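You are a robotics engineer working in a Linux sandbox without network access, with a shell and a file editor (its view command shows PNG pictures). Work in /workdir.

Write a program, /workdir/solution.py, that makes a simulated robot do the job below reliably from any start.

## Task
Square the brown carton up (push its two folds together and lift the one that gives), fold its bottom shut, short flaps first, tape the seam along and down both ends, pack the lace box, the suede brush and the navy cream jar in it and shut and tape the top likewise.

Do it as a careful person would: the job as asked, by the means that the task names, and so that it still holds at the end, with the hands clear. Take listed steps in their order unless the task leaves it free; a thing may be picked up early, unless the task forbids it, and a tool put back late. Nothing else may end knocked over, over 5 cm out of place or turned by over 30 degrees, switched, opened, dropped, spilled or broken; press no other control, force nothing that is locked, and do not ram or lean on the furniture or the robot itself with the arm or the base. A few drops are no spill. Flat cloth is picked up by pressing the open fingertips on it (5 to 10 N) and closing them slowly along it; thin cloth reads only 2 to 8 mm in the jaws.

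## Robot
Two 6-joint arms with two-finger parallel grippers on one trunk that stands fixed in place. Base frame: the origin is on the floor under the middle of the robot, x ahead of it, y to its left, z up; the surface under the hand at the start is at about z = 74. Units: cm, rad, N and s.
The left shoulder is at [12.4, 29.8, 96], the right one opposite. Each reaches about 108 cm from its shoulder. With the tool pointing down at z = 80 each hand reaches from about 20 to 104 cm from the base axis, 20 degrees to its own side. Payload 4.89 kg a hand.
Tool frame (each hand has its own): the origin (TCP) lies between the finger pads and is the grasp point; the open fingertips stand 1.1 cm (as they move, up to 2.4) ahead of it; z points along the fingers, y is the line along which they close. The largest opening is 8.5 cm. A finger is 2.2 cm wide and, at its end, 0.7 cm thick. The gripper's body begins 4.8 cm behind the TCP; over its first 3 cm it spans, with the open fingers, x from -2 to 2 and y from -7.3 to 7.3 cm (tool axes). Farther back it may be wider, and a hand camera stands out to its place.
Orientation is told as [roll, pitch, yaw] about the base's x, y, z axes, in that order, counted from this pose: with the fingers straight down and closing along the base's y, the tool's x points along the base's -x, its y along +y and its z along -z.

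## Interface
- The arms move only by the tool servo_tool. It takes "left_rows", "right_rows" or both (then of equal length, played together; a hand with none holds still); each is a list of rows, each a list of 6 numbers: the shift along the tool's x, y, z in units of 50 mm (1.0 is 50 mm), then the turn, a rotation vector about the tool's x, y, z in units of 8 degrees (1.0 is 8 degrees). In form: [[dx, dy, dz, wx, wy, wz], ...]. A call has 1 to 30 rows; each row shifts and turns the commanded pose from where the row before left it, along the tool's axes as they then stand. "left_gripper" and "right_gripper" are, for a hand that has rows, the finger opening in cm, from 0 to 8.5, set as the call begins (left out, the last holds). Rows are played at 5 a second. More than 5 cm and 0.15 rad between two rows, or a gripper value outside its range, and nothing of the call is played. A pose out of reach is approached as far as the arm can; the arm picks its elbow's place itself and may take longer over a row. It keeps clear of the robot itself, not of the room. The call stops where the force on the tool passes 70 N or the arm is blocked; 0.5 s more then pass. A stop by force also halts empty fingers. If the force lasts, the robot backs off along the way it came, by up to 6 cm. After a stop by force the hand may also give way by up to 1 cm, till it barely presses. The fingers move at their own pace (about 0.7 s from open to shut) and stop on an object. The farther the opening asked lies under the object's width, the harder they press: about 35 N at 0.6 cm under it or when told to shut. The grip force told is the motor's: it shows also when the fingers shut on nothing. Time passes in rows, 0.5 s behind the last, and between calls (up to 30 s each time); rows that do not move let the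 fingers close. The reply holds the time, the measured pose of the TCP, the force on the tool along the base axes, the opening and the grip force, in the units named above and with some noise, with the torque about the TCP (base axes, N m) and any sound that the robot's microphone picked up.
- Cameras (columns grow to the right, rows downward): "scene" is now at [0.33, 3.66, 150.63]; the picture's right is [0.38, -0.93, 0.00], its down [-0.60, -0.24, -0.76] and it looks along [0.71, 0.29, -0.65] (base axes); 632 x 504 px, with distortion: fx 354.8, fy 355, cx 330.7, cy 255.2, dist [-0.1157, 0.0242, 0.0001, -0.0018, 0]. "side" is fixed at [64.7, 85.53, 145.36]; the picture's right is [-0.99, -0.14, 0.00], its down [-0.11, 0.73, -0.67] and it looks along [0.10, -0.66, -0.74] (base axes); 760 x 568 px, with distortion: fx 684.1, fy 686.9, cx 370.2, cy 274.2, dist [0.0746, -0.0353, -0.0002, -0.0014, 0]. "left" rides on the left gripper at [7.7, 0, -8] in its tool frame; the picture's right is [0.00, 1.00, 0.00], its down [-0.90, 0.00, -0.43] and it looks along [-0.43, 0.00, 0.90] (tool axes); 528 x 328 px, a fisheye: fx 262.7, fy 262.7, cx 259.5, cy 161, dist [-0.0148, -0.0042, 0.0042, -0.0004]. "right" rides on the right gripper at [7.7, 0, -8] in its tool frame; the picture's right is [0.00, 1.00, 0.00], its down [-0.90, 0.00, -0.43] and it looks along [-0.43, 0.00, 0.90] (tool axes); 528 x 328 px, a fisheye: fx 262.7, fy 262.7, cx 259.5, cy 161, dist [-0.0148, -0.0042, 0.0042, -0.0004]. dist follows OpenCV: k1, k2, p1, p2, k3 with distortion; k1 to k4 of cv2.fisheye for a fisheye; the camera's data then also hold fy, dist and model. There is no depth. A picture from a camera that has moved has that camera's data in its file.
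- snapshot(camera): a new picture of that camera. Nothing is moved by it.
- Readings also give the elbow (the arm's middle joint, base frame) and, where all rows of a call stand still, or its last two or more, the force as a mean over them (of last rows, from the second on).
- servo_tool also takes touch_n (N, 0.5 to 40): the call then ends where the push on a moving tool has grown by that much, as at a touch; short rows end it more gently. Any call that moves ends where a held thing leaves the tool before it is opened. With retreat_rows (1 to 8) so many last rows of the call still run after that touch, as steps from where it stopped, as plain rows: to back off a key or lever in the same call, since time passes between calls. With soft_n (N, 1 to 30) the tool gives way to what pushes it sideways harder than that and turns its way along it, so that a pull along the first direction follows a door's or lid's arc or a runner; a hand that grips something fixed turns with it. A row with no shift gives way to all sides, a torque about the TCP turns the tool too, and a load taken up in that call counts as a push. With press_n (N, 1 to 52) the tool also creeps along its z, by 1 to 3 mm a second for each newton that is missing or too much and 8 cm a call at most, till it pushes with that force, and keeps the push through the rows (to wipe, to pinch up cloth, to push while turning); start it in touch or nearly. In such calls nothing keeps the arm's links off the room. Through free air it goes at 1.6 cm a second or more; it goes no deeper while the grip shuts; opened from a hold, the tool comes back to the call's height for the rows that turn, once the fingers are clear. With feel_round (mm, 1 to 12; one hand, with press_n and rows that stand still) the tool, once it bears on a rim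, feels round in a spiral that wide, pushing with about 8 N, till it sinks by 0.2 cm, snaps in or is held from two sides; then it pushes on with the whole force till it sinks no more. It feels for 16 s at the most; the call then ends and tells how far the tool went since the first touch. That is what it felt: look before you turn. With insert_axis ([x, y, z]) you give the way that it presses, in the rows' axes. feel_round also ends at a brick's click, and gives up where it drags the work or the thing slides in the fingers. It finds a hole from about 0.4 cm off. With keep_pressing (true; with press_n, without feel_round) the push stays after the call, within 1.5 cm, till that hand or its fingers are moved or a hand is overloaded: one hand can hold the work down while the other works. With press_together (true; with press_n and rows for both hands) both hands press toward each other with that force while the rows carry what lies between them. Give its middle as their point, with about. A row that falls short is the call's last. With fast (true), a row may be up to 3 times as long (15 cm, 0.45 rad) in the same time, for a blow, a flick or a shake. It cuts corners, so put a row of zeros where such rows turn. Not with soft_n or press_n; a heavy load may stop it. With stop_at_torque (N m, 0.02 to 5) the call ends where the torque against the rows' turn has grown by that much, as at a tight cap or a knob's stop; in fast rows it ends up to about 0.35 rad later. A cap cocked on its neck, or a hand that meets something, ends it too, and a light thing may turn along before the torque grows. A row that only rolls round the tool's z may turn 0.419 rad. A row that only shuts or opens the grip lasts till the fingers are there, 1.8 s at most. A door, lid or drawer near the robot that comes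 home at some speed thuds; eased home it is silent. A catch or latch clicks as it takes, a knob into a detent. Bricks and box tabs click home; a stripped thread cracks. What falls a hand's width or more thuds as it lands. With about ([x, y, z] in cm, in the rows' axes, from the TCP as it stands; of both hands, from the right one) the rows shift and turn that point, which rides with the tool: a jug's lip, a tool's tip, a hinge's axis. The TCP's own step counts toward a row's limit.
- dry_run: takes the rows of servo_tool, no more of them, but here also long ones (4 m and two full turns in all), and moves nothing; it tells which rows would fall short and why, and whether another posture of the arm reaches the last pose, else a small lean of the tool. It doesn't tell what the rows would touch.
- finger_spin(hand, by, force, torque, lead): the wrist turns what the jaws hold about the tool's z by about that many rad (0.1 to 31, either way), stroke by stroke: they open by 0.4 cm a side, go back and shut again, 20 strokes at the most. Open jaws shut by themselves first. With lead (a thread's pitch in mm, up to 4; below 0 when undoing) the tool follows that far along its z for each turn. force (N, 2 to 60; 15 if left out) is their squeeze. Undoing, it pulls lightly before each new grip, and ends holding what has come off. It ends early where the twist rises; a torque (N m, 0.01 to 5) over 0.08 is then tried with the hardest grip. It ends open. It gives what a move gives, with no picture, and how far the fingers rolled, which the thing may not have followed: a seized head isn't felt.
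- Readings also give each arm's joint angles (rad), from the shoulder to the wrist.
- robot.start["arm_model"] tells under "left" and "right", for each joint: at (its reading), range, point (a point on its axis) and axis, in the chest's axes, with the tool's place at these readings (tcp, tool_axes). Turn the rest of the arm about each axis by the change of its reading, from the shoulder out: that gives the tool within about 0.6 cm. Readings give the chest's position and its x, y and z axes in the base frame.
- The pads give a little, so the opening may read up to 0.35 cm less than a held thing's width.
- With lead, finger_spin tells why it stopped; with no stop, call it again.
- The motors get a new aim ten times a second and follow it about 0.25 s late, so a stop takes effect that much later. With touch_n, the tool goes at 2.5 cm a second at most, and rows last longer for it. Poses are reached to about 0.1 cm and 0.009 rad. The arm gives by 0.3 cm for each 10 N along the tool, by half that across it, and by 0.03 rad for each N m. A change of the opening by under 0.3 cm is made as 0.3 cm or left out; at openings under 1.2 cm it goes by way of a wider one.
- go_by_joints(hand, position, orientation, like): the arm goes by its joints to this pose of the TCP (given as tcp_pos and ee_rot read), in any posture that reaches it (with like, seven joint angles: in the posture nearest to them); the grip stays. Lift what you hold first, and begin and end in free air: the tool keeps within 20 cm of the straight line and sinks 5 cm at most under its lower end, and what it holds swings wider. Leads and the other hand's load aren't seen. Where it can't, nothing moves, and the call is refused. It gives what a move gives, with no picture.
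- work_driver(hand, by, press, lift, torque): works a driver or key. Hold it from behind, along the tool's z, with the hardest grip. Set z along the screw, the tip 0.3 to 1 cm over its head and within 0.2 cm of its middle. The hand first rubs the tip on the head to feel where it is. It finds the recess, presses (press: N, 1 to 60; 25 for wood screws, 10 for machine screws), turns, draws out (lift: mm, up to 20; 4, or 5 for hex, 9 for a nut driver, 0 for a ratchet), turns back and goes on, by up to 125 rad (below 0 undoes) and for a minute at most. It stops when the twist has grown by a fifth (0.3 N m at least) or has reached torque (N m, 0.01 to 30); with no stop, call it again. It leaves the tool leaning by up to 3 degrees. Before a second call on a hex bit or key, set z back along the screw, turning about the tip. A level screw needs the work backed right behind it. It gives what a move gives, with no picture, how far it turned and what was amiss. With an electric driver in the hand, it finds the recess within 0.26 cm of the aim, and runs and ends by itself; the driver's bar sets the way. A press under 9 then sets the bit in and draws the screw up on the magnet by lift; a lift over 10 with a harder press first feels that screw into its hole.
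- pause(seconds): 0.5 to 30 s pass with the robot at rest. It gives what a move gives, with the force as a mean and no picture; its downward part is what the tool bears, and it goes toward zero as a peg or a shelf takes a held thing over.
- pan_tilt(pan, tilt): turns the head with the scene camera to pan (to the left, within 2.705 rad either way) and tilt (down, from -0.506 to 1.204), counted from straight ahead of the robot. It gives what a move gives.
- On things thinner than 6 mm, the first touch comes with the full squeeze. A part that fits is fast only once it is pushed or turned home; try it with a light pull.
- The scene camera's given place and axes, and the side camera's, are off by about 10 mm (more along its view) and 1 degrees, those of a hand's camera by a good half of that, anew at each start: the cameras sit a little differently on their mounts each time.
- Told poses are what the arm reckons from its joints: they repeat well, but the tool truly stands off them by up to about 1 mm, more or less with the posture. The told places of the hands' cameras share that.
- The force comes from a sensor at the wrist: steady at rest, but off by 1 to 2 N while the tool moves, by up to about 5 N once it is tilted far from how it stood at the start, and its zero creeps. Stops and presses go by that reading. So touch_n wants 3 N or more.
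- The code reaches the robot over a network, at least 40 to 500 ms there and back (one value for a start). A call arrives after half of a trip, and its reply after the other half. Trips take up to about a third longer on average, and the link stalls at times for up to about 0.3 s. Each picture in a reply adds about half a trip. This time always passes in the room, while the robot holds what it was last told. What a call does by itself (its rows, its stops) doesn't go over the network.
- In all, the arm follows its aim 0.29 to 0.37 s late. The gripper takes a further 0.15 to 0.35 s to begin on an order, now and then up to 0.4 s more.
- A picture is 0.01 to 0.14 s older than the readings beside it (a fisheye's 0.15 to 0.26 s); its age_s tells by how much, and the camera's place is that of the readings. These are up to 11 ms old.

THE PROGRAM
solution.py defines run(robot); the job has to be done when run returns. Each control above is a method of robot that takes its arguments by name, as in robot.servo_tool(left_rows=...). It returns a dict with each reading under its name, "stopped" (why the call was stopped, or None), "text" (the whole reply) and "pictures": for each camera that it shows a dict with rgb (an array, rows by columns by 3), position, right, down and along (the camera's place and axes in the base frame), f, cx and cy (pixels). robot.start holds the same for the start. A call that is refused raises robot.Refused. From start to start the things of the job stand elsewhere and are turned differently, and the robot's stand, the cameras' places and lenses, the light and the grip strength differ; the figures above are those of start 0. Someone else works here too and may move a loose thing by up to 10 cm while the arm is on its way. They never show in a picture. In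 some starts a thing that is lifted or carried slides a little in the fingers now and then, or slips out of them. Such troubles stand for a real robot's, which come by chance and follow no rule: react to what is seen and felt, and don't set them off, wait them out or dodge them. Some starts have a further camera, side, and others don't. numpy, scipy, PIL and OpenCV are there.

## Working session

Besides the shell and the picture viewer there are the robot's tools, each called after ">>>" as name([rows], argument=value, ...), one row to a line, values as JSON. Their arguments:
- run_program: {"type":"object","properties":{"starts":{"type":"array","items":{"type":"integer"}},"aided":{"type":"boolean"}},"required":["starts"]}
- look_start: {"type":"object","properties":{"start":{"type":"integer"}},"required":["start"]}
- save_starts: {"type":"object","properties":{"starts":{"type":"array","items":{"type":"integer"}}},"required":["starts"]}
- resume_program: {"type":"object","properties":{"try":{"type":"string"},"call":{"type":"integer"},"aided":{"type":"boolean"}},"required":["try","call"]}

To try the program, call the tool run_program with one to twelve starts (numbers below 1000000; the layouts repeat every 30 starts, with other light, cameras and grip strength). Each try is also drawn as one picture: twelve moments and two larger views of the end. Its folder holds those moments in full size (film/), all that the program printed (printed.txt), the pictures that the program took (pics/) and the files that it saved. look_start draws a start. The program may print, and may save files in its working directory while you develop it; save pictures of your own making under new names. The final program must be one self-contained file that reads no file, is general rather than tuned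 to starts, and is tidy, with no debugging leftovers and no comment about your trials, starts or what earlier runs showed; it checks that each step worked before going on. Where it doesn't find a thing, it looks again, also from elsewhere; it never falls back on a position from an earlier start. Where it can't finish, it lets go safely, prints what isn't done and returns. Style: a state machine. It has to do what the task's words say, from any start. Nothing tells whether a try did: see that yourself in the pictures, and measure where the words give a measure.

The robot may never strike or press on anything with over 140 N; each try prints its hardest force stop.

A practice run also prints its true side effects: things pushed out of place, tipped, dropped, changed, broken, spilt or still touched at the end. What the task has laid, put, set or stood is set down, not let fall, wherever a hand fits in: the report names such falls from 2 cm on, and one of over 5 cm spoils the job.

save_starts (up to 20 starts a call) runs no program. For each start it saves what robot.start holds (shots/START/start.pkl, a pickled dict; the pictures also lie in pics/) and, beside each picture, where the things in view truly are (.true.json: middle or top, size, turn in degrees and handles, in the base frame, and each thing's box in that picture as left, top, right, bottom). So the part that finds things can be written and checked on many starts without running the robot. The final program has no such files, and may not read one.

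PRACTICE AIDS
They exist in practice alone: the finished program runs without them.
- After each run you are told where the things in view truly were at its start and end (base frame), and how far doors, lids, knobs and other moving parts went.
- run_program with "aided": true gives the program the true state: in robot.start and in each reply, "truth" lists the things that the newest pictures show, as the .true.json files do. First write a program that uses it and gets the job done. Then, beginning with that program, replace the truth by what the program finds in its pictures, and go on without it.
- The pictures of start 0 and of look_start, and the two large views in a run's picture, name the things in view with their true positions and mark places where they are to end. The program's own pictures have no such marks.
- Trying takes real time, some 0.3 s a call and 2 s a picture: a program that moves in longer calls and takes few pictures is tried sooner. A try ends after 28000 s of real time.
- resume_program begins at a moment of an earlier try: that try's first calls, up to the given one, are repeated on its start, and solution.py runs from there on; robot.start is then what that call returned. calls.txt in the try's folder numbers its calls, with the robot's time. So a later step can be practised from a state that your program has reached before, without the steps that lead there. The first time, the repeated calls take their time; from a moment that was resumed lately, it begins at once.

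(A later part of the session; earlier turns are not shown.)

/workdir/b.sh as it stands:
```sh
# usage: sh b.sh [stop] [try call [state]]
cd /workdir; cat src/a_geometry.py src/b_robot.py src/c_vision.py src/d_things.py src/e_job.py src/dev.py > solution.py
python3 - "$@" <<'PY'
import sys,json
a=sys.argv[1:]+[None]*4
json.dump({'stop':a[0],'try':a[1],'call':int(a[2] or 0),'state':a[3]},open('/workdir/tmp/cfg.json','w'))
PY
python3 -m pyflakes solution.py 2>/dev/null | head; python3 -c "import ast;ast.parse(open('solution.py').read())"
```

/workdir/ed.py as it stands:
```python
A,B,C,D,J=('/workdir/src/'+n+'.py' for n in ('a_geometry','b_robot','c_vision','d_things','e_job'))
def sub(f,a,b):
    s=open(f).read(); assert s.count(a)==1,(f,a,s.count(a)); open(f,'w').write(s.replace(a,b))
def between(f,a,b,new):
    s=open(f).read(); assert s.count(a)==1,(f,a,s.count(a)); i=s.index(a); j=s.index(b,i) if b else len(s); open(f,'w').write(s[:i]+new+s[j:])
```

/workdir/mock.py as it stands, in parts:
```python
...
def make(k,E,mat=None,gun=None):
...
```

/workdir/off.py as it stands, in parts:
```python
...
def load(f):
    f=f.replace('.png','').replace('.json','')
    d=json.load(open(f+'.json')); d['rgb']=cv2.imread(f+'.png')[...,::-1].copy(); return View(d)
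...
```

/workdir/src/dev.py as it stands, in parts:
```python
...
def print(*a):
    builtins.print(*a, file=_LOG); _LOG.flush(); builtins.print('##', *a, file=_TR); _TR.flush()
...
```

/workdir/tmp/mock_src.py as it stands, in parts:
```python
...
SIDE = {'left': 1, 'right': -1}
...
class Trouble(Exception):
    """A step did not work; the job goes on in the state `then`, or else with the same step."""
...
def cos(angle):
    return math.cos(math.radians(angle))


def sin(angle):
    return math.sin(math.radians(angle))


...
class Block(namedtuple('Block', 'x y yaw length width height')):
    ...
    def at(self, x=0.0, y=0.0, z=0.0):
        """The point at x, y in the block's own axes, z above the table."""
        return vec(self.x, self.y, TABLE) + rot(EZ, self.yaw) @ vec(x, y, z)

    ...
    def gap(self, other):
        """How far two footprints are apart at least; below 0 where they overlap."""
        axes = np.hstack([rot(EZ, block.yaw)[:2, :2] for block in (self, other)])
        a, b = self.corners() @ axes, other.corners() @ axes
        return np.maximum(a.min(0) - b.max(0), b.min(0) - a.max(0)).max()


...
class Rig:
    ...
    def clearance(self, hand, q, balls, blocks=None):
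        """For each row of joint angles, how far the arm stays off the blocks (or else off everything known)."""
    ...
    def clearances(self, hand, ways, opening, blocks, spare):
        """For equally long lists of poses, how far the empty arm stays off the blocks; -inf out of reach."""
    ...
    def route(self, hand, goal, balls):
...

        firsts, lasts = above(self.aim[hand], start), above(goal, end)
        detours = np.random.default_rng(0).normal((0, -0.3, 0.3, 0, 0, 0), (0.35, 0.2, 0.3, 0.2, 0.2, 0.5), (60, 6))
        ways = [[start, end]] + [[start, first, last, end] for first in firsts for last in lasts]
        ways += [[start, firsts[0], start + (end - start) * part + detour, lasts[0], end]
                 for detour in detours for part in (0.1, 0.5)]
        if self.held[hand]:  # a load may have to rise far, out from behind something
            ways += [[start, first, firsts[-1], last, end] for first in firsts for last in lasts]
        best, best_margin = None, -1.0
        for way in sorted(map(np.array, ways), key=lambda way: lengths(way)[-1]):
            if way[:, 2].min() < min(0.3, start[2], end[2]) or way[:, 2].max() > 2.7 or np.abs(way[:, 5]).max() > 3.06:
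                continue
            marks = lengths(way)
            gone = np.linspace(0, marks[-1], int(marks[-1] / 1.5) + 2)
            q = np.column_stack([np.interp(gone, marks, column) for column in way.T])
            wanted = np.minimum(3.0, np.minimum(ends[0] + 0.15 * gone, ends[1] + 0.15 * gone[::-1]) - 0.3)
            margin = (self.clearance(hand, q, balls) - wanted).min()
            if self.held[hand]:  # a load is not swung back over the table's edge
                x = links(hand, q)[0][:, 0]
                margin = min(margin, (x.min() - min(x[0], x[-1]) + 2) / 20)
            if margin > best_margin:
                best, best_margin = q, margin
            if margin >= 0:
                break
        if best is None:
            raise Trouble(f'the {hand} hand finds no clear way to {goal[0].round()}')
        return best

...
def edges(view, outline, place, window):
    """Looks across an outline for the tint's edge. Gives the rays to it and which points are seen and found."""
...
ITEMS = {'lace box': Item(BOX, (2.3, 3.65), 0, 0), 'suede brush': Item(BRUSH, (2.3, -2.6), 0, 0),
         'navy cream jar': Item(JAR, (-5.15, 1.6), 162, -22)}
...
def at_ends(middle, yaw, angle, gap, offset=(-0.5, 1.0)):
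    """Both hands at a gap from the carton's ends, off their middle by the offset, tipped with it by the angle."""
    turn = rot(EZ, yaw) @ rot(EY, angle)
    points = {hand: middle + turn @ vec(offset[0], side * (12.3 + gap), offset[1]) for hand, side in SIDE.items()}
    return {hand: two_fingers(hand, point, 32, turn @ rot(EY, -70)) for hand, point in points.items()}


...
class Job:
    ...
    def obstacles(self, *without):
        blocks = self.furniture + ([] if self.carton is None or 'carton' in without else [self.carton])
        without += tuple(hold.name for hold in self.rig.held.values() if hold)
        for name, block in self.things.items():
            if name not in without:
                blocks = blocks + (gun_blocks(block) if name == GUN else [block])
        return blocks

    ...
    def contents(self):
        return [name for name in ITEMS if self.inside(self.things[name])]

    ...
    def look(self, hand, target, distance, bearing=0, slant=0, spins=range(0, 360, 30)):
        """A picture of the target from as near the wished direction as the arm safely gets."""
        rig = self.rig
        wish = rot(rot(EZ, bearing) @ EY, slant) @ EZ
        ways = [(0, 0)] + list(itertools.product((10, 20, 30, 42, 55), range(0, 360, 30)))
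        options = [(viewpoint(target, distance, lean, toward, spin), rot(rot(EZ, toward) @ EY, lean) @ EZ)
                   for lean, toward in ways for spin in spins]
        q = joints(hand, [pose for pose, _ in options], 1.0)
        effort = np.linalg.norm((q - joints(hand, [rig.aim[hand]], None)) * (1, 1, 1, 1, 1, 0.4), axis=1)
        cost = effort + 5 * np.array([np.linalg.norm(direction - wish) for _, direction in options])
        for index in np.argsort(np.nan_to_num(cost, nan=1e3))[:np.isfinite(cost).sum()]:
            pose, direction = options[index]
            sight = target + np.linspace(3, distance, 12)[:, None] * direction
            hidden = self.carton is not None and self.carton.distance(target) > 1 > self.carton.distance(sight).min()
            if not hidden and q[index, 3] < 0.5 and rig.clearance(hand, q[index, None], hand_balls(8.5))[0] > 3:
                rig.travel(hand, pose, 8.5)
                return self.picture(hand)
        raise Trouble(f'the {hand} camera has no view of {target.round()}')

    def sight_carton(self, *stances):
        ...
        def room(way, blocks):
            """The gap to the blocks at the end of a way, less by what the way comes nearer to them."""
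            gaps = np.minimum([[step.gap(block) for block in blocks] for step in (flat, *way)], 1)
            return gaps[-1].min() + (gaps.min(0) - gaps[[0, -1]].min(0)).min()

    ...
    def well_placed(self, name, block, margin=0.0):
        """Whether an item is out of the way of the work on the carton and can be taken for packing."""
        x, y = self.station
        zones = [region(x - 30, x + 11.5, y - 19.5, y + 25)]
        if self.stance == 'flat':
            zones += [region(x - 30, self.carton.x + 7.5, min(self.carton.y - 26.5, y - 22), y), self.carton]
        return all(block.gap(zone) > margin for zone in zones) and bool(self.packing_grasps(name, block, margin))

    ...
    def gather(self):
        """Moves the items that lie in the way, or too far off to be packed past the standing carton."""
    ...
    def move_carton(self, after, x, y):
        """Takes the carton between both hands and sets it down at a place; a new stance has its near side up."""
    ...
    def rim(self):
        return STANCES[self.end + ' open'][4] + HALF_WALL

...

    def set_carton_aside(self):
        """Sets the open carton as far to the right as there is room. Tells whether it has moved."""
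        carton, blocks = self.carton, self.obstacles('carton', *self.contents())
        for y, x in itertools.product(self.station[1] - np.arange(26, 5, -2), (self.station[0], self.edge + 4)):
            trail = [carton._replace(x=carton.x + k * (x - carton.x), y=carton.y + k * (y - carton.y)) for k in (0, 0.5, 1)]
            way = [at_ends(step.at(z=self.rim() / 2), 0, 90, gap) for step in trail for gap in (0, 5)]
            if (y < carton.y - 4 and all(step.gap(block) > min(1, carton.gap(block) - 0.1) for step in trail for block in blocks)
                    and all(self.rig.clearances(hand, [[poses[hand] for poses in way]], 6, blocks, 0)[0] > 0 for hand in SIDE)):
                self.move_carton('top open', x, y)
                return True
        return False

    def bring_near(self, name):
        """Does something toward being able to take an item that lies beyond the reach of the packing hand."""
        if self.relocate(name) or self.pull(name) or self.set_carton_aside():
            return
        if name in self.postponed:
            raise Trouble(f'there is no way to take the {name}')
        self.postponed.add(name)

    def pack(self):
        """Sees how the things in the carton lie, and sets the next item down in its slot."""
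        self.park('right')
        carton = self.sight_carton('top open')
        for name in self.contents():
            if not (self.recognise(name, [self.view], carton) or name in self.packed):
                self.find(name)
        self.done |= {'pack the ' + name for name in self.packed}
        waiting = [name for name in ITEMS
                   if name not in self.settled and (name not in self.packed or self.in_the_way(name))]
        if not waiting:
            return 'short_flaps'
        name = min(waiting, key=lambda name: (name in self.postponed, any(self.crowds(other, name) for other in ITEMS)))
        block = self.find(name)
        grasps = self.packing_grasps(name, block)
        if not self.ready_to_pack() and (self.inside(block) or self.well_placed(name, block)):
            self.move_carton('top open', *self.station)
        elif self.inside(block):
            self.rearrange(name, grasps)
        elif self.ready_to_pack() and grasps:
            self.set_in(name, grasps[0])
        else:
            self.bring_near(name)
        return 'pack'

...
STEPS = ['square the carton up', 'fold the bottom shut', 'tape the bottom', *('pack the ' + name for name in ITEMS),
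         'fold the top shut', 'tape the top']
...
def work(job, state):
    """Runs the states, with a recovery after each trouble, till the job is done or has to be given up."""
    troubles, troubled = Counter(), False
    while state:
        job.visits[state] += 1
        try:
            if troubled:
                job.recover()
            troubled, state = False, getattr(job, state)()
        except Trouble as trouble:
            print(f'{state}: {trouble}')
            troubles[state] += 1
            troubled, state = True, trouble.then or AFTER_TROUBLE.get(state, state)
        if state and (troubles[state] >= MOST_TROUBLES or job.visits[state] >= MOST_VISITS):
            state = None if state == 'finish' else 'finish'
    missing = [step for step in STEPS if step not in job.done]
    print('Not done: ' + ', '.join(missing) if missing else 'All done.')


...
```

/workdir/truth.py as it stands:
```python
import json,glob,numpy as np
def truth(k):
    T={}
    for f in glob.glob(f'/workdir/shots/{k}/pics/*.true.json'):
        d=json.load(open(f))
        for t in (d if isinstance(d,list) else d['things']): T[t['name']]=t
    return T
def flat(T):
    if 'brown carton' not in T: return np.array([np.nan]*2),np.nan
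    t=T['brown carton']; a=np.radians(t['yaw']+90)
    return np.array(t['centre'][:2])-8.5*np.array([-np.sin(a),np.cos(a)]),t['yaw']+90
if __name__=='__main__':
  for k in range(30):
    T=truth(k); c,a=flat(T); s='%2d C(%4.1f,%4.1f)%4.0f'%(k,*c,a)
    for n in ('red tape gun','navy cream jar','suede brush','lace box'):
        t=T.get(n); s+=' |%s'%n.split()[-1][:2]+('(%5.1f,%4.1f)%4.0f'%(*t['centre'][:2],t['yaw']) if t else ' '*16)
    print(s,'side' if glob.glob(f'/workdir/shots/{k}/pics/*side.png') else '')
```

```bash
cd /workdir && cat > tmp/e63.py <<'EOF'
from ed import *
sub(B, "best, best_margin = None, -1.0", "best, best_margin = None, -math.inf")
sub(B, """            margin = (self.clearance(hand, q, balls) - wanted).min()
""", """            gaps = self.clearance(hand, q, balls)
            margin = (gaps - wanted).min()
""")
sub(B, "            if margin > best_margin:\n", "            if margin > best_margin and (margin > -1 or gaps.min() > 0.5):\n")
sub(J, """        raise Trouble(f'the {hand} camera has no view of {target.round()}')
""", """        if distance < 40:
            return self.look(hand, target, distance + 6, bearing, slant, spins)
        raise Trouble(f'the {hand} camera has no view of {target.round()}')
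""")
between(J, '''    def set_carton_aside(self):''', '''    def bring_near''', '''    def set_carton_aside(self):
        """Sets the open carton as far to the right as there is room. Tells whether it has moved."""
        carton, blocks = self.carton, self.obstacles('carton', *self.contents())
        for y, x in itertools.product(self.station[1] - np.arange(26, 5, -2), (self.station[0], self.edge + 4)):
            trail = [carton._replace(x=a, y=b) for a, b in np.linspace(carton[:2], (x, y), 3)]
            way = [at_ends(step.at(z=self.rim() / 2), 0, 90, gap) for step in trail for gap in (0, 5)]
            free = all(step.gap(block) > min(1, carton.gap(block) - 0.1) for step in trail for block in blocks)
            if free and y < carton.y - 4 and all(
                    self.rig.clearances(hand, [[poses[hand] for poses in way]], 6, blocks, 0)[0] > 0 for hand in SIDE):
                self.move_carton('top open', x, y)
                return True
        return False

''')
EOF
PYTHONPATH=. python3 tmp/e63.py && sh b.sh; (K=9,7,22,27,29,12,5 timeout 1700 python3 tmp/mv.py > tmp/mv1.txt 2>&1 &) ; (K=3,25,14,16,18,28,21 timeout 1700 python3 tmp/mv.py > tmp/mv2.txt 2>&1 &); sleep 575; grep -v "^  " tmp/mv1.txt tmp/mv2.txt -h | grep -E "layout|TROUBLE|LOOP|C\(|\{" | cut -c1-200; cat tmp/mv1.txt tmp/mv2.txt | wc -l
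```

```text
layout 9 68.7 -4 [79.2 22.4] {'box': array([93.7, 38. , 90. ]), 'ush': array([75.7, -6. , 60. ]), 'jar': array([98.2, 24. ,  0. ]), 'gun': array([92.7, 60.5, 10. ])}
* 9 jar 0 (108,24) C(73,6) rel(98,26) C(79,22) jar 8s {'suede brush left': -0.8}
* 9 jar 225 (91,17) C(73,6) rel(98,24) C(79,22) jar 8s {'suede brush left': -0.8}
* 9 jar 315 (105,17) C(73,6) rel(98,24) C(79,22) jar 6s {'suede brush left': -0.8}
layout 7 68.7 -4 [79.2 22.4] {'box': array([93.7, 38. , 90. ]), 'ush': array([75.7, -6. , 60. ]), 'jar': array([98.2, 24. ,  0. ]), 'gun': array([92.7, 58. , 10. ])}
* 7 jar 0 (108,24) C(73,6) rel(98,26) C(79,22) jar 9s {'suede brush left': -0.8}
* 7 jar 225 (91,17) C(73,6) rel(98,24) C(79,22) jar 8s {'suede brush left': -0.8}
* 7 jar 315 (105,17) C(73,6) rel(98,24) C(79,22) jar 6s {'suede brush left': -0.8}
layout 22 63.7 -4.0 [74.2 27.7] {'box': array([78.2,  0. , 30. ]), 'ush': array([91.7, 14. ,  0. ]), 'jar': array([88.7,  4. ,  0. ]), 'gun': array([87.7, 58. , 10. ])}
layout 27 63.7 -4.0 [74.2 27.7] {'box': array([88.7,  8. , 90. ]), 'ush': array([78.5, -0.6, 33. ]), 'jar': array([99.2, 30. ,  0. ]), 'gun': array([87.7, 58. , 10. ])}
layout 29 63.7 -4.0 [74.2 27.7] {'box': array([91.7, 14. ,  0. ]), 'ush': array([85.7,  4. , 30. ]), 'jar': array([71.5, -1.5, 98. ]), 'gun': array([87.7, 58.5, 10. ])}
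layout 12 63.7 1.0 [74.2 27.7] {'box': array([91.7, 16. ,  0. ]), 'ush': array([72.2,  2. ,  0. ]), 'jar': array([91.7,  8. ,  0. ]), 'gun': array([87.7, 60.6, 10. ])}
* 12 jar 0 (102,8) C(68,12) rel(92,12) C(74,28) jar 10s {'suede brush left': -0.8}
layout 5 63.7 -4.0 [74.2 27.7] {'box': array([91.7, 16. , 30. ]), 'ush': array([89.1,  6.2, 18. ]), 'jar': array([70.7, -2. ,  0. ]), 'gun': array([87.7, 58.5, 10. ])}
layout 3 63.7 -4 [74.2 27.7] {'box': array([91.7, 18. ,  0. ]), 'ush': array([83.3,  1.3, -2. ]), 'jar': array([90.2, 10. ,  0. ]), 'gun': array([87.2, 57.4, 10. ])}
layout 25 63.7 -4 [74.2 27.7] {'box': array([90.7, 10. , 73. ]), 'ush': array([ 81.4,  -1.3, 137. ]), 'jar': array([99.2, 36. ,  0. ]), 'gun': array([87.7, 58. , 10. ])}
layout 14 58.7 1.0 [69.2 32. ] {'box': array([ 93.3,  17.9, -83. ]), 'ush': array([80.5,  6.8, 52. ]), 'jar': array([85.2, 18. ,  0. ]), 'gun': array([82.7, 63.3, 10. ])}
layout 16 63.7 -4.0 [74.2 27.7] {'box': array([90.2, 10. , 90. ]), 'ush': array([ 80.8,  -0.1, 142. ]), 'jar': array([91.7, 20. ,  0. ]), 'gun': array([87.7, 58. , 10. ])}
* 16 box 45 (97,17) C(68,18) C(74,28) ush rel(92,28) jar pul(88,14) rel(89,12) box 23s 
layout 18 63.7 -4.0 [74.2 27.7] {'box': array([91.7, 18. ,  0. ]), 'ush': array([79.7,  0. , 30. ]), 'jar': array([90.2, 10. ,  0. ]), 'gun': array([87.7, 58. , 10. ])}
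layout 28 58.7 -4.0 [69.2 30. ] {'box': array([ 86.7,   8. , 150. ]), 'ush': array([  81.3,   -1.4, -135. ]), 'jar': array([71.4,  0.6, 81. ]), 'gun': array([83.2, 58.2, 11. ])}
layout 21 58.7 1.1 [69.2 32. ] {'box': array([86.7, 22. , 30. ]), 'ush': array([  78.1,    2.8, -172. ]), 'jar': array([85.2, 12. ,  0. ]), 'gun': array([82.7, 58.5, 10. ])}
208
```

```bash
cd /workdir && cat runs/0[3-6]*/log.txt | grep -v '^\[' | grep -E "no longer|not in the f|not between|not seen|slipped" | sort | uniq -c | sort -rn; ls runs/060_start129/job_* | tr '\n' ' ' | sed 's#runs/060_start129/##g'; sh b.sh "" 060_start129 267; cat tmp/cfg.json
```

```text
     31 tape: the tape gun has slipped out of the fingers
     20 square: the carton is not seen flat
      7 short_flaps: the carton is not seen top open
      7 return_gun: the tape gun has slipped out of the fingers
      6 return_gun: the tape gun is no longer where it was
      5 pack: the carton is not seen top open
      3 gather: the navy cream jar is no longer where it was
      3 gather: the lace box has slipped out of the fingers
      2 pack: the suede brush is not in the fingers
      2 gather: the navy cream jar has slipped out of the fingers
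      2 gather: the lace box is no longer where it was
      1 pack: the navy cream jar is not in the fingers
      1 pack: the navy cream jar is no longer where it was
      1 pack: the navy cream jar has slipped out of the fingers
      1 pack: the lace box has slipped out of the fingers
      1 gather: the suede brush has slipped out of the fingers
      1 gather: the lace box is not in the fingers
      1 The lace box has slipped out of the fingers.
      1    TROUBLE the navy cream jar has slipped out of the fingers 48 (70.0,5.2,97.0)
      1    TROUBLE the navy cream jar has slipped out of the fingers 151 (72.2,1.4,82.9)
job_0.pkl job_104.pkl job_112.pkl job_128.pkl job_140.pkl job_18.pkl job_183.pkl job_192.pkl job_203.pkl job_213.pkl job_224.pkl job_241.pkl job_256.pkl job_267.pkl job_273.pkl job_277.pkl job_281.pkl job_285.pkl job_289.pkl job_293.pkl job_297.pkl job_35.pkl job_37.pkl job_51.pkl job_59.pkl job_63.pkl job_76.pkl job_92.pkl job_94.pkl {"stop": "", "try": "060_start129", "call": 267, "state": null}
```

>>> resume_program(try="060_start129", call=267, aided=true)

```text
start 129: the program ran to its end; ended at 1192 s after 158 calls; force stops 0; side effects: none; picture: runs/061_start129/film.png
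truly, at the start (base frame, cm): lace box middle [98.3, 6.7, 75.3], turned -159.0 degrees; brown carton inside top [82.3, 38.1, 82.8], turned -85.0 degrees; suede brush middle [86.1, 2.3, 76.0], turned -98.0 degrees; navy cream jar middle [73.9, 2.9, 76.1], turned 39.0 degrees; brown carton left bottom flap middle [77.5, 41.2, 74.9], turned to 0.0 degrees (shut 90.0, open 0.0); brown carton front bottom flap middle [77.4, 37.7, 74.2], turned to 0.0 degrees (shut 90.0, open 0.0); brown carton left wall middle [86.4, 42.0, 74.9], turned to 2.0 degrees (shut 90.0, open 0.0); brown carton back bottom flap middle [78.8, 20.8, 75.2], turned to 0.0 degrees (shut 90.0, open 0.0); brown carton left top flap middle [95.4, 42.7, 74.9], turned to 0.0 degrees (shut 90.0, open 0.0); brown carton right bottom flap middle [79.4, 17.3, 74.5], turned to -0.0 degrees (shut 90.0, open 0.0); brown carton front top flap middle [96.1, 39.2, 74.2], turned to 0.0 degrees (shut 90.0, open 0.0); brown carton back wall middle [88.1, 21.5, 75.2], turned to 178.0 degrees (shut 90.0, open 0.0)
truly, at the end (base frame, cm): brown carton middle [87.6, 22.0, 79.2], turned -89.0 degrees; lace box middle [81.0, 26.0, 76.0], turned -179.0 degrees; brown carton inside top [78.9, 21.8, 74.8], turned -89.0 degrees; suede brush middle [81.2, 20.1, 76.5], turned 1.0 degrees; navy cream jar middle [73.6, 23.6, 76.6], turned 115.0 degrees
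truly, parts that move: brown carton left bottom flap turns from 90 (shut) to 0 (open) degrees: 0 at the start, 0 to 166.3 on the way, 89.7 at the end; brown carton front bottom flap turns from 90 (shut) to 0 (open) degrees: 0 at the start, 0 to 90.4 on the way, 90 at the end; brown carton left wall turns from 90 (shut) to 0 (open) degrees: 2 at the start, 2 to 135 on the way, 91.3 at the end; brown carton back bottom flap turns from 90 (shut) to 0 (open) degrees: 0 at the start, 0 to 90.5 on the way, 90 at the end; brown carton left top flap turns from 90 (shut) to 0 (open) degrees: 0 at the start, 0 to 167.2 on the way, 98.6 at the end; brown carton right bottom flap turns from 90 (shut) to 0 (open) degrees: -0 at the start, -0 to 163.9 on the way, 89.7 at the end; brown carton front top flap turns from 90 (shut) to 0 (open) degrees: 0 at the start, -1.8 to 90.5 on the way, 90.4 at the end; brown carton back wall turns from 90 (shut) to 0 (open) degrees: 178 at the start, 45 to 178 on the way, 88.7 at the end
```

```bash
cd /workdir; cut -c1-90 runs/061_start129/log.txt; grep -E "move_carton" runs/061_start129/trace.txt | cut -c1-170 | head -24
```

```text
[267 t756 cpu1] pack top open (79.8,22.4,0.7) 
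[281 t798 cpu7] pack top open (72.9,6.2,0.0) bbf90 btf1 bw89 fbf90 ftf0 lbf90 ltf0 lw91 rb
[295 t835 cpu10] pack top open (72.9,6.6,0.9) bbf90 btf1 bw89 fbf90 ftf0 lbf90 ltf0 lw91 r
[308 t872 cpu13] pack top open (79.4,22.2,0.0) bbf90 btf1 bw89 fbf90 ftf0 lbf90 ltf0 lw91 
[325 t936 cpu20] pack top open (79.4,22.3,1.1) bbf90 btf1 bw89 fbf90 ftf0 lbf90 ltf0 lw91 
[327 t938 cpu22] short_flaps top open (79.4,22.2,1.1) bbf90 btf1 bw89 fbf90 ftf0 lbf90 ltf
[336 t972 cpu23] long_flaps top half shut (79.4,22.2,1.2) bbf90 btf1 bw89 fbf90 ftf0 lbf90
[354 t1021 cpu24] take_gun top shut (79.4,22.2,1.2) bbf90 btf82 bw89 fbf90 ftf90 lbf90 ltf
[366 t1052 cpu26] tape top shut (79.1,22.4,1.6) bbf90 btf82 bw89 fbf90 ftf90 lbf90 ltf99 l
[406 t1142 cpu27] return_gun top shut (79.1,22.4,1.6) bbf90 btf91 bw89 fbf90 ftf90 lbf90 l
[415 t1163 cpu29] inspect top shut (79.1,22.4,1.6) bbf90 btf90 bw89 fbf90 ftf90 lbf90 ltf9
[425 t1191 cpu30] finish top shut (79.1,22.2,1.6) bbf90 btf90 bw89 fbf90 ftf90 lbf90 ltf99
All done.
[425 t1191] end bbf90 btf90 bw89 fbf90 ftf90 lbf90 ltf99 lw91 rbf90 rtf96 rw91
274 t779 set_carton_aside:1712>move_carton:1300>travel:361 23 L(80.8,41.7,83.7) F(-1.1,2.5,-1.2) o6.0 
275 t783 set_carton_aside:1712>move_carton:1300>travel:361 16 R(81.3,3.2,83.8) F(1.3,-0.4,1.2) o6.0 
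276 t785 bring_near:1718>set_carton_aside:1712>move_carton:1301 4 L(80.9,40.2,80.8) F(-0.8,2.6,-1.2) o6.0 R(81.3,4.7,80.8) F(1.3,0.0,1.3) o6.0 
277 t788 bring_near:1718>set_carton_aside:1712>move_carton:1308 10 L(81.0,36.7,80.8) F(-2.1,9.2,-1.4) o6.1 R(81.5,8.2,80.9) F(2.6,-6.5,0.8) o6.1 
278 t789 bring_near:1718>set_carton_aside:1712>move_carton:1311 4 L(81.0,36.7,80.9) F(-2.6,12.6,-1.2) o6.1 R(81.5,8.2,80.9) F(1.7,-9.8,2.6) o6.1 
279 t794 bring_near:1718>set_carton_aside:1712>move_carton:1316 19 L(74.3,20.5,82.5) F(-1.0,12.9,-1.7) o6.1 R(74.4,-8.0,82.2) F(2.6,-10.7,-0.7) o6.1 
280 t796 bring_near:1718>set_carton_aside:1712>move_carton:1317 10 L(74.3,20.5,81.2) F(-0.9,4.7,-2.3) o6.0 R(74.4,-8.1,81.0) F(0.9,-1.8,1.3) o6.0 STOP stopped in row 7 (r
281 t798 bring_near:1718>set_carton_aside:1712>move_carton:1318 7 L(74.3,25.5,83.2) F(-1.3,1.4,-1.3) o6.0 R(74.4,-13.1,83.0) F(1.3,0.0,0.5) o6.0 
301 t853 pack:1740>move_carton:1300>travel:361 15 L(74.0,26.0,83.7) F(-0.6,2.4,-1.2) o6.0 
302 t857 pack:1740>move_carton:1300>travel:361 14 R(74.5,-12.6,83.8) F(1.8,-0.3,1.2) o6.0 
303 t858 pack:1740>move_carton:1301 4 L(73.9,24.3,80.8) F(-0.8,2.2,-1.1) o6.0 R(74.6,-11.1,80.8) F(1.4,-0.3,1.2) o6.0 
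304 t861 pack:1740>move_carton:1308 10 L(74.0,20.9,80.8) F(-2.4,8.5,-1.2) o6.0 R(74.7,-7.6,80.8) F(2.0,-7.0,0.8) o6.1 
305 t863 pack:1740>move_carton:1311 4 L(74.0,20.9,80.8) F(-2.6,10.8,-1.6) o6.0 R(74.7,-7.6,80.8) F(3.4,-9.6,0.5) o6.1 
306 t868 pack:1740>move_carton:1316 19 L(80.7,36.4,82.3) F(-1.2,10.4,-2.6) o6.0 R(81.0,7.8,82.2) F(2.1,-8.7,-0.5) o6.1 
307 t870 pack:1740>move_carton:1317 10 L(80.8,36.3,80.8) F(-1.9,4.8,-0.9) o6.0 R(81.0,7.8,80.6) F(1.2,-2.5,0.5) o6.0 STOP stopped in row 8 (left hand): the force on the t
308 t872 pack:1740>move_carton:1318 7 L(80.6,41.1,82.8) F(-0.2,2.2,-1.6) o6.0 R(81.0,2.7,82.7) F(1.2,0.2,0.5) o6.0 
```

View /workdir/runs/061_start129/film.png

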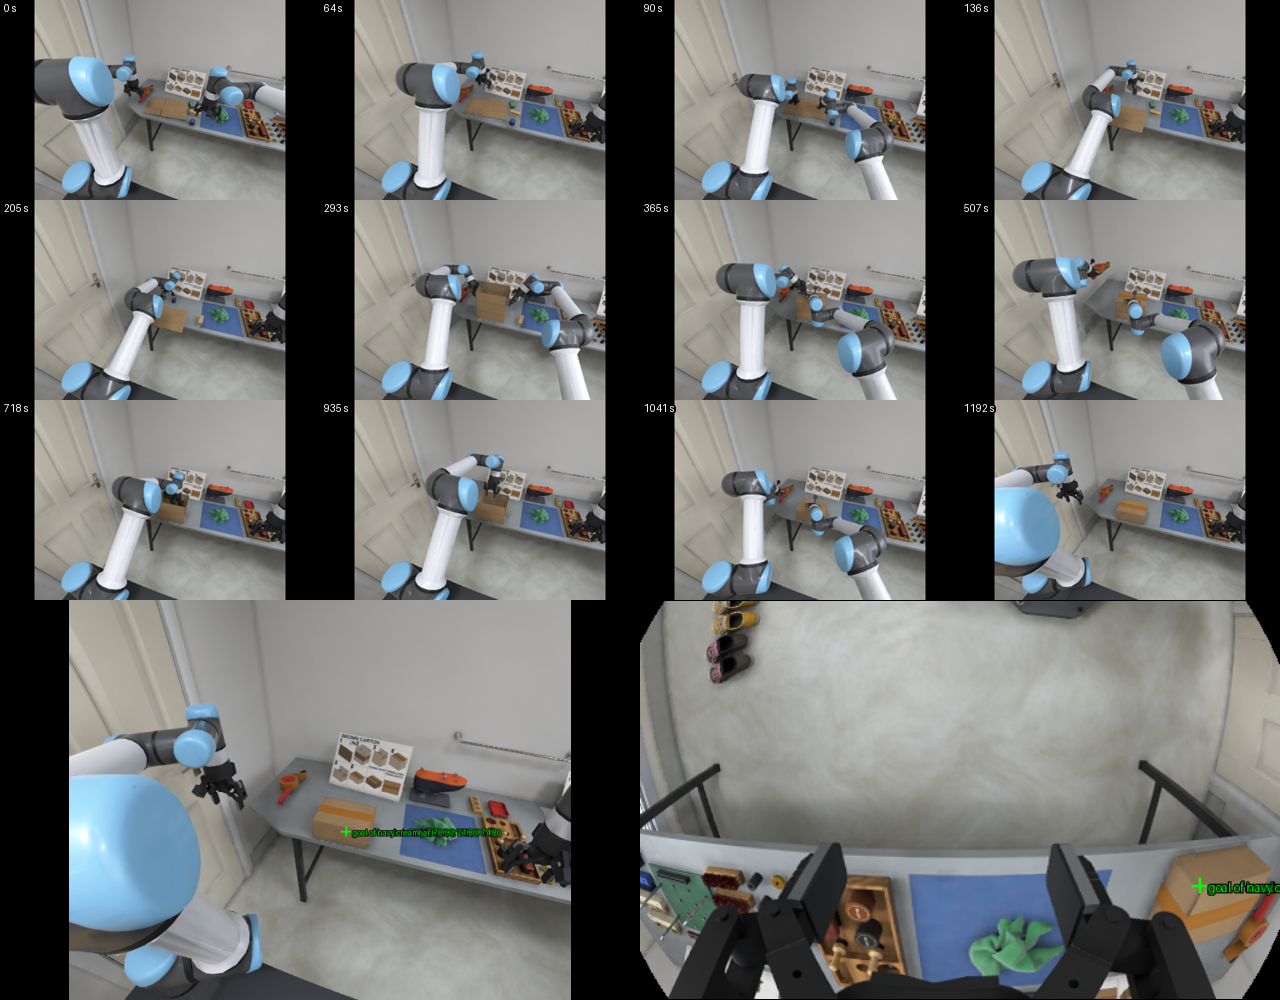

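```bash
cd /workdir && cat > tmp/e64.py <<'EOF'
from ed import *
sub(J, """        self.done |= {'pack the ' + name for name in self.packed}
""", "")
sub(J, """    missing = [step for step in STEPS if step not in job.done]
""", """    done = job.done | {'pack the ' + name for name in job.packed}
    missing = [step for step in STEPS if step not in done]
""")
EOF
PYTHONPATH=. python3 tmp/e64.py && sh b.sh && cat > tmp/mv2.py <<'EOF'
import sys; sys.argv=['x']; __name__='m'
exec(open('/workdir/mock.py').read())
ES=pickle.load(open('/workdir/tmp/edges.pkl','rb'))
BS=[int(b) for b in os.environ.get('BS','0,45,90,180,270,315').split(',')]
for k in map(int,os.environ['K'].split(',')):
    E,mat=ES[k]; m,job=make(k,E,mat); state='align'
    while state!='gather': state=getattr(job,state)()
    base=dict(job.things); carton=job.carton
    print('layout',k,E,mat,job.station,{n[-3:]:np.array(b[:3]) for n,b in base.items()})
    for name in ITEMS:
      if job.well_placed(name,base[name]): continue
      for bearing in BS:
        m,j=make(k,E,mat); j.things=dict(base); j.carton=carton
        b=base[name]; b=b._replace(x=b.x+10*cos(bearing),y=b.y+10*sin(bearing))
        if b.x<E+3 or min(b.gap(o) for o in j.obstacles(name))<0.5: continue
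        j.things[name]=b; seq=[]; t=time.time()
        for nm in ('relocate','pull'):
            def wr(*a,f=getattr(j,nm),nm=nm):
                r=f(*a)
                if r: seq.append(nm[:3]+a[0][-3:]+'(%.0f,%.0f)'%j.things[a[0]][:2])
                return r
            setattr(j,nm,wr)
        try:
            for _ in range(14):
                if j.gather()!='gather': break
            else: seq.append('LOOP')
        except Trouble as e: seq.append('TROUBLE '+str(e))
        W={}
        for key,v in m.warn.items():
            if not key[0].startswith(("carton",)): W[key[0]]=min(v,W.get(key[0],9))
        print(' ',k,name[-3:],bearing,'(%.0f,%.0f)'%b[:2],' '.join(seq),'%.0fs'%(time.time()-t),W or '',flush=True)
EOF
(K=9,7,1,2,12,22,0,11,16,5,17,29 nice timeout 2400 python3 tmp/mv2.py > tmp/mv3.txt 2>&1 &); cat tmp/cfg.json
```

```text
{"stop": null, "try": null, "call": 0, "state": null}
```

>>> run_program(starts=[132,133,134,135,136,137,138,139,140,141,142,143], aided=true)

```text
start 132: the program ran to its end; ended at 1091 s after 399 calls; force stops 0; side effects: none; picture: runs/062_start132/film.png
truly, at the start (base frame, cm): brown carton middle [77.3, 38.6, 74.2], turned -86.0 degrees; lace box middle [100.0, 8.8, 75.3], turned 103.0 degrees; brown carton inside top [72.8, 38.3, 82.8], turned -86.0 degrees; suede brush middle [79.4, 6.7, 76.0], turned -17.0 degrees; navy cream jar middle [68.6, 3.9, 76.1], turned 85.0 degrees; brown carton left bottom flap middle [68.0, 41.5, 74.9], turned to 0.0 degrees (shut 90.0, open 0.0); brown carton front bottom flap middle [67.9, 37.9, 74.2], turned to 0.0 degrees (shut 90.0, open 0.0); brown carton left wall middle [77.0, 42.1, 74.9], turned to 2.0 degrees (shut 90.0, open 0.0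); brown carton right bottom flap middle [69.8, 17.5, 74.5], turned to -0.0 degrees (shut 90.0, open 0.0); brown carton back bottom flap middle [69.2, 21.0, 75.2], turned to 0.0 degrees (shut 90.0, open 0.0); brown carton back wall middle [78.5, 21.7, 75.2], turned to 178.0 degrees (shut 90.0, open 0.0); brown carton left top flap middle [86.0, 42.8, 74.9], turned to 0.0 degrees (shut 90.0, open 0.0)
truly, at the end (base frame, cm): brown carton middle [82.8, 27.8, 79.2], turned -88.0 degrees; lace box middle [76.8, 31.5, 76.0], turned 2.0 degrees; brown carton inside top [74.1, 27.6, 74.8], turned -88.0 degrees; suede brush middle [76.5, 25.6, 76.5], turned 1.0 degrees; brown carton left top flap middle [73.8, 35.8, 83.3], turned to 98.3 degrees (shut 90.0, open 0.0); brown carton back top flap middle [69.7, 28.0, 84.3], turned to 90.5 degrees (shut 90.0, open 0.0); brown carton left wall middle [73.8, 40.0, 79.2], turned to 91.6 degrees (shut 90.0, open 0.0); brown carton back wall middle [65.4, 27.9, 79.2], turned to 88.4 degrees (shut 90.0, open 0.0); brown cream jar middle [72.4, -43.6, 76.9], turned 0.0 degrees
truly, parts that move: brown carton left bottom flap turns from 90 (shut) to 0 (open) degrees: 0 at the start, 0 to 166.4 on the way, 89.7 at the end; brown carton front bottom flap turns from 90 (shut) to 0 (open) degrees: 0 at the start, -1.5 to 90.5 on the way, 90 at the end; brown carton left wall turns from 90 (shut) to 0 (open) degrees: 2 at the start, 2 to 135 on the way, 91.6 at the end; brown carton right bottom flap turns from 90 (shut) to 0 (open) degrees: -0 at the start, -0 to 164.6 on the way, 89.7 at the end; brown carton back bottom flap turns from 90 (shut) to 0 (open) degrees: 0 at the start, -1.3 to 90.5 on the way, 90 at the end; brown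 carton back wall turns from 90 (shut) to 0 (open) degrees: 178 at the start, 45 to 178 on the way, 88.4 at the end; brown carton left top flap turns from 90 (shut) to 0 (open) degrees: 0 at the start, 0 to 167.4 on the way, 98.3 at the end; brown carton back top flap turns from 90 (shut) to 0 (open) degrees: 0 at the start, -0.2 to 90.5 on the way, 90.5 at the end

start 133: the program ran to its end; ended at 923 s after 361 calls; force stops 0; side effects: none; picture: runs/062_start133/film.png
truly, at the start (base frame, cm): brown carton middle [72.3, 44.8, 74.2], turned -90.0 degrees; lace box middle [95.5, 10.6, 75.3], turned -173.0 degrees; brown carton inside top [67.8, 44.8, 82.8], turned -90.0 degrees; suede brush middle [85.9, 10.2, 76.1], turned -99.0 degrees; navy cream jar middle [65.9, 11.1, 76.1], turned -55.0 degrees; brown carton left bottom flap middle [63.3, 48.3, 74.9], turned to 0.0 degrees (shut 90.0, open 0.0); brown carton front bottom flap middle [62.9, 44.8, 74.2], turned to 0.0 degrees (shut 90.0, open 0.0); brown carton left wall middle [72.3, 48.3, 74.9], turned to 2.0 degrees (shut 90.0, open 0.0); brown carton back bottom flap middle [62.9, 27.8, 75.2], turned to 0.0 degrees (shut 90.0, open 0.0); polishing cloth middle [81.1, -10.9, 76.1], its own corners [[75.2, -3.9, 74.2], [73.0, -13.5, 74.2], [88.2, -11.1, 74.2], [86.5, 0.4, 74.3]], 30% lying open; brown carton right bottom flap middle [63.3, 24.3, 74.5], turned to -0.0 degrees (shut 90.0, open 0.0); brown carton left top flap middle [81.3, 48.3, 74.9], turned to 0.0 degrees (shut 90.0, open 0.0); brown carton back wall middle [72.3, 27.8, 75.2], turned to 178.0 degrees (shut 90.0, open 0.0); brown carton right wall middle [72.3, 24.2, 74.5], turned to 2.0 degrees (shut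 90.0, open 0.0); brown carton front top flap middle [81.7, 44.8, 74.2], turned to 0.0 degrees (shut 90.0, open 0.0)
truly, at the end (base frame, cm): brown carton middle [77.7, 32.1, 79.2], turned -88.0 degrees; lace box middle [71.6, 35.8, 76.0], turned 1.0 degrees; brown carton inside top [69.0, 31.8, 74.8], turned -88.0 degrees; suede brush middle [71.2, 29.8, 76.5], turned 1.0 degrees; navy cream jar middle [64.2, 33.3, 76.4], turned 24.0 degrees; brown carton left top flap middle [68.6, 40.0, 83.3], turned to 98.6 degrees (shut 90.0, open 0.0); brown carton back top flap middle [64.6, 32.2, 84.3], turned to 90.5 degrees (shut 90.0, open 0.0); brown carton left wall middle [68.6, 44.3, 79.2], turned to 91.5 degrees (shut 90.0, open 0.0); brown carton back wall middle [60.3, 32.1, 79.2], turned to 88.5 degrees (shut 90.0, open 0.0); brown cream jar middle [67.4, -38.6, 76.9], turned 0.0 degrees; brown carton front top flap middle [73.3, 32.0, 84.3], turned to 90.4 degrees (shut 90.0, open 0.0); brown carton left bottom flap middle [68.6, 39.9, 74.5], turned to 89.7 degrees (shut 90.0, open 0.0); shine brush middle [71.2, -46.3, 76.8], turned 0.0 degrees; black cream jar middle [75.2, -38.6, 76.9], turned 0.0 degrees; brown carton back bottom flap middle [64.6, 32.2, 74.2], turned to 90.0 degrees (shut 90.0, open 0.0); brown carton right top flap middle [69.3, 24.2, 83.4], turned to 96.4 degrees (shut 90.0, open 0.0)
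truly, parts that move: brown carton left bottom flap turns from 90 (shut) to 0 (open) degrees: 0 at the start, 0 to 167.5 on the way, 89.7 at the end; brown carton front bottom flap turns from 90 (shut) to 0 (open) degrees: 0 at the start, -1.5 to 90.5 on the way, 90 at the end; brown carton left wall turns from 90 (shut) to 0 (open) degrees: 2 at the start, 2 to 135 on the way, 91.5 at the end; brown carton back bottom flap turns from 90 (shut) to 0 (open) degrees: 0 at the start, -1.5 to 90.5 on the way, 90 at the end; brown carton right bottom flap turns from 90 (shut) to 0 (open) degrees: -0 at the start, -0 to 164.8 on the way, 89.7 at the end; brown carton left top flap turns from 90 (shut) to 0 (open) degrees: 0 at the start, 0 to 167.4 on the way, 98.6 at the end; brown carton back wall turns from 90 (shut) to 0 (open) degrees: 178 at the start, 45 to 178 on the way, 88.5 at the end; brown carton right wall turns from 90 (shut) to 0 (open) degrees: 2 at the start, 2 to 92 on the way, 91.5 at the end

start 134: the program ran to its end; ended at 943 s after 377 calls; force stops 0; side effects: none; picture: runs/062_start134/film.png
truly, at the start (base frame, cm): brown carton middle [71.0, 41.3, 74.2], turned -88.0 degrees; lace box middle [93.3, 17.9, 75.3], turned -83.0 degrees; brown carton inside top [66.6, 41.1, 82.8], turned -88.0 degrees; suede brush middle [80.5, 6.8, 76.0], turned 52.0 degrees; navy cream jar middle [64.4, 8.8, 76.1], turned -64.0 degrees; brown carton left bottom flap middle [61.9, 44.5, 74.9], turned to 0.0 degrees (shut 90.0, open 0.0); polishing cloth middle [81.1, -15.9, 76.1], its own corners [[75.2, -8.9, 74.2], [73.0, -18.5, 74.2], [88.2, -16.1, 74.2], [86.5, -4.6, 74.3]], 30% lying open; brown carton front bottom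 flap middle [61.7, 40.9, 74.2], turned to 0.0 degrees (shut 90.0, open 0.0); brown carton right bottom flap middle [62.8, 20.5, 74.5], turned to -0.0 degrees (shut 90.0, open 0.0); brown carton left wall middle [70.9, 44.8, 74.9], turned to 2.0 degrees (shut 90.0, open 0.0); brown carton right wall middle [71.8, 20.8, 74.5], turned to 2.0 degrees (shut 90.0, open 0.0); brown carton back bottom flap middle [62.3, 24.0, 75.2], turned to 0.0 degrees (shut 90.0, open 0.0); brown carton back wall middle [71.6, 24.3, 75.2], turned to 178.0 degrees (shut 90.0, open 0.0); brown carton left top flap middle [79.9, 45.1, 74.9], turned to 0.0 degrees (shut 90.0, open 0.0); brown carton front top flap middle [80.4, 41.6, 74.2], turned to 0.0 degrees (shut 90.0, open 0.0); brown carton back top flap middle [81.0, 24.6, 75.2], turned to 0.0 degrees (shut 90.0, open 0.0)
truly, at the end (base frame, cm): brown carton middle [77.8, 32.3, 79.2], turned -89.0 degrees; lace box middle [71.8, 36.2, 76.0], turned 0.0 degrees; brown carton inside top [69.2, 32.1, 74.8], turned -89.0 degrees; suede brush middle [71.5, 30.1, 76.5], turned 0.0 degrees; navy cream jar middle [64.3, 33.9, 76.6], turned -27.0 degrees; brown carton left top flap middle [68.9, 40.2, 83.2], turned to 98.9 degrees (shut 90.0, open 0.0); brown carton back top flap middle [64.8, 32.4, 84.3], turned to 90.5 degrees (shut 90.0, open 0.0); brown carton left wall middle [68.9, 44.5, 79.2], turned to 91.4 degrees (shut 90.0, open 0.0); brown carton back wall middle [60.5, 32.4, 79.2], turned to 88.6 degrees (shut 90.0, open 0.0); brown cream jar middle [67.4, -43.6, 76.9], turned 0.0 degrees; brown carton front top flap middle [73.5, 32.2, 84.3], turned to 90.4 degrees (shut 90.0, open 0.0); brown carton left bottom flap middle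 [68.9, 40.2, 74.5], turned to 89.7 degrees (shut 90.0, open 0.0); brown carton back bottom flap middle [64.8, 32.4, 74.2], turned to 90.0 degrees (shut 90.0, open 0.0); brown carton right top flap middle [69.4, 24.4, 83.4], turned to 96.8 degrees (shut 90.0, open 0.0); black cream jar middle [75.2, -43.6, 76.9], turned 0.0 degrees; shine brush middle [71.2, -51.3, 76.8], turned 0.0 degrees
truly, parts that move: brown carton left bottom flap turns from 90 (shut) to 0 (open) degrees: 0 at the start, 0 to 167.6 on the way, 89.7 at the end; brown carton front bottom flap turns from 90 (shut) to 0 (open) degrees: 0 at the start, -1.5 to 90.4 on the way, 90 at the end; brown carton right bottom flap turns from 90 (shut) to 0 (open) degrees: -0 at the start, -0 to 164.2 on the way, 89.7 at the end; brown carton left wall turns from 90 (shut) to 0 (open) degrees: 2 at the start, 2 to 135 on the way, 91.4 at the end; brown carton right wall turns from 90 (shut) to 0 (open) degrees: 2 at the start, 2 to 92.1 on the way, 91.4 at the end; brown carton back bottom flap turns from 90 (shut) to 0 (open) degrees: 0 at the start, -1.4 to 90.5 on the way, 90 at the end; brown carton back wall turns from 90 (shut) to 0 (open) degrees: 178 at the start, 45 to 178 on the way, 88.6 at the end; brown carton left top flap turns from 90 (shut) to 0 (open) degrees: 0 at the start, 0 to 167.8 on the way, 98.9 at the end

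start 135: the program ran to its end; ended at 1022 s after 374 calls; force stops 0; side effects: none; picture: runs/062_start135/film.png
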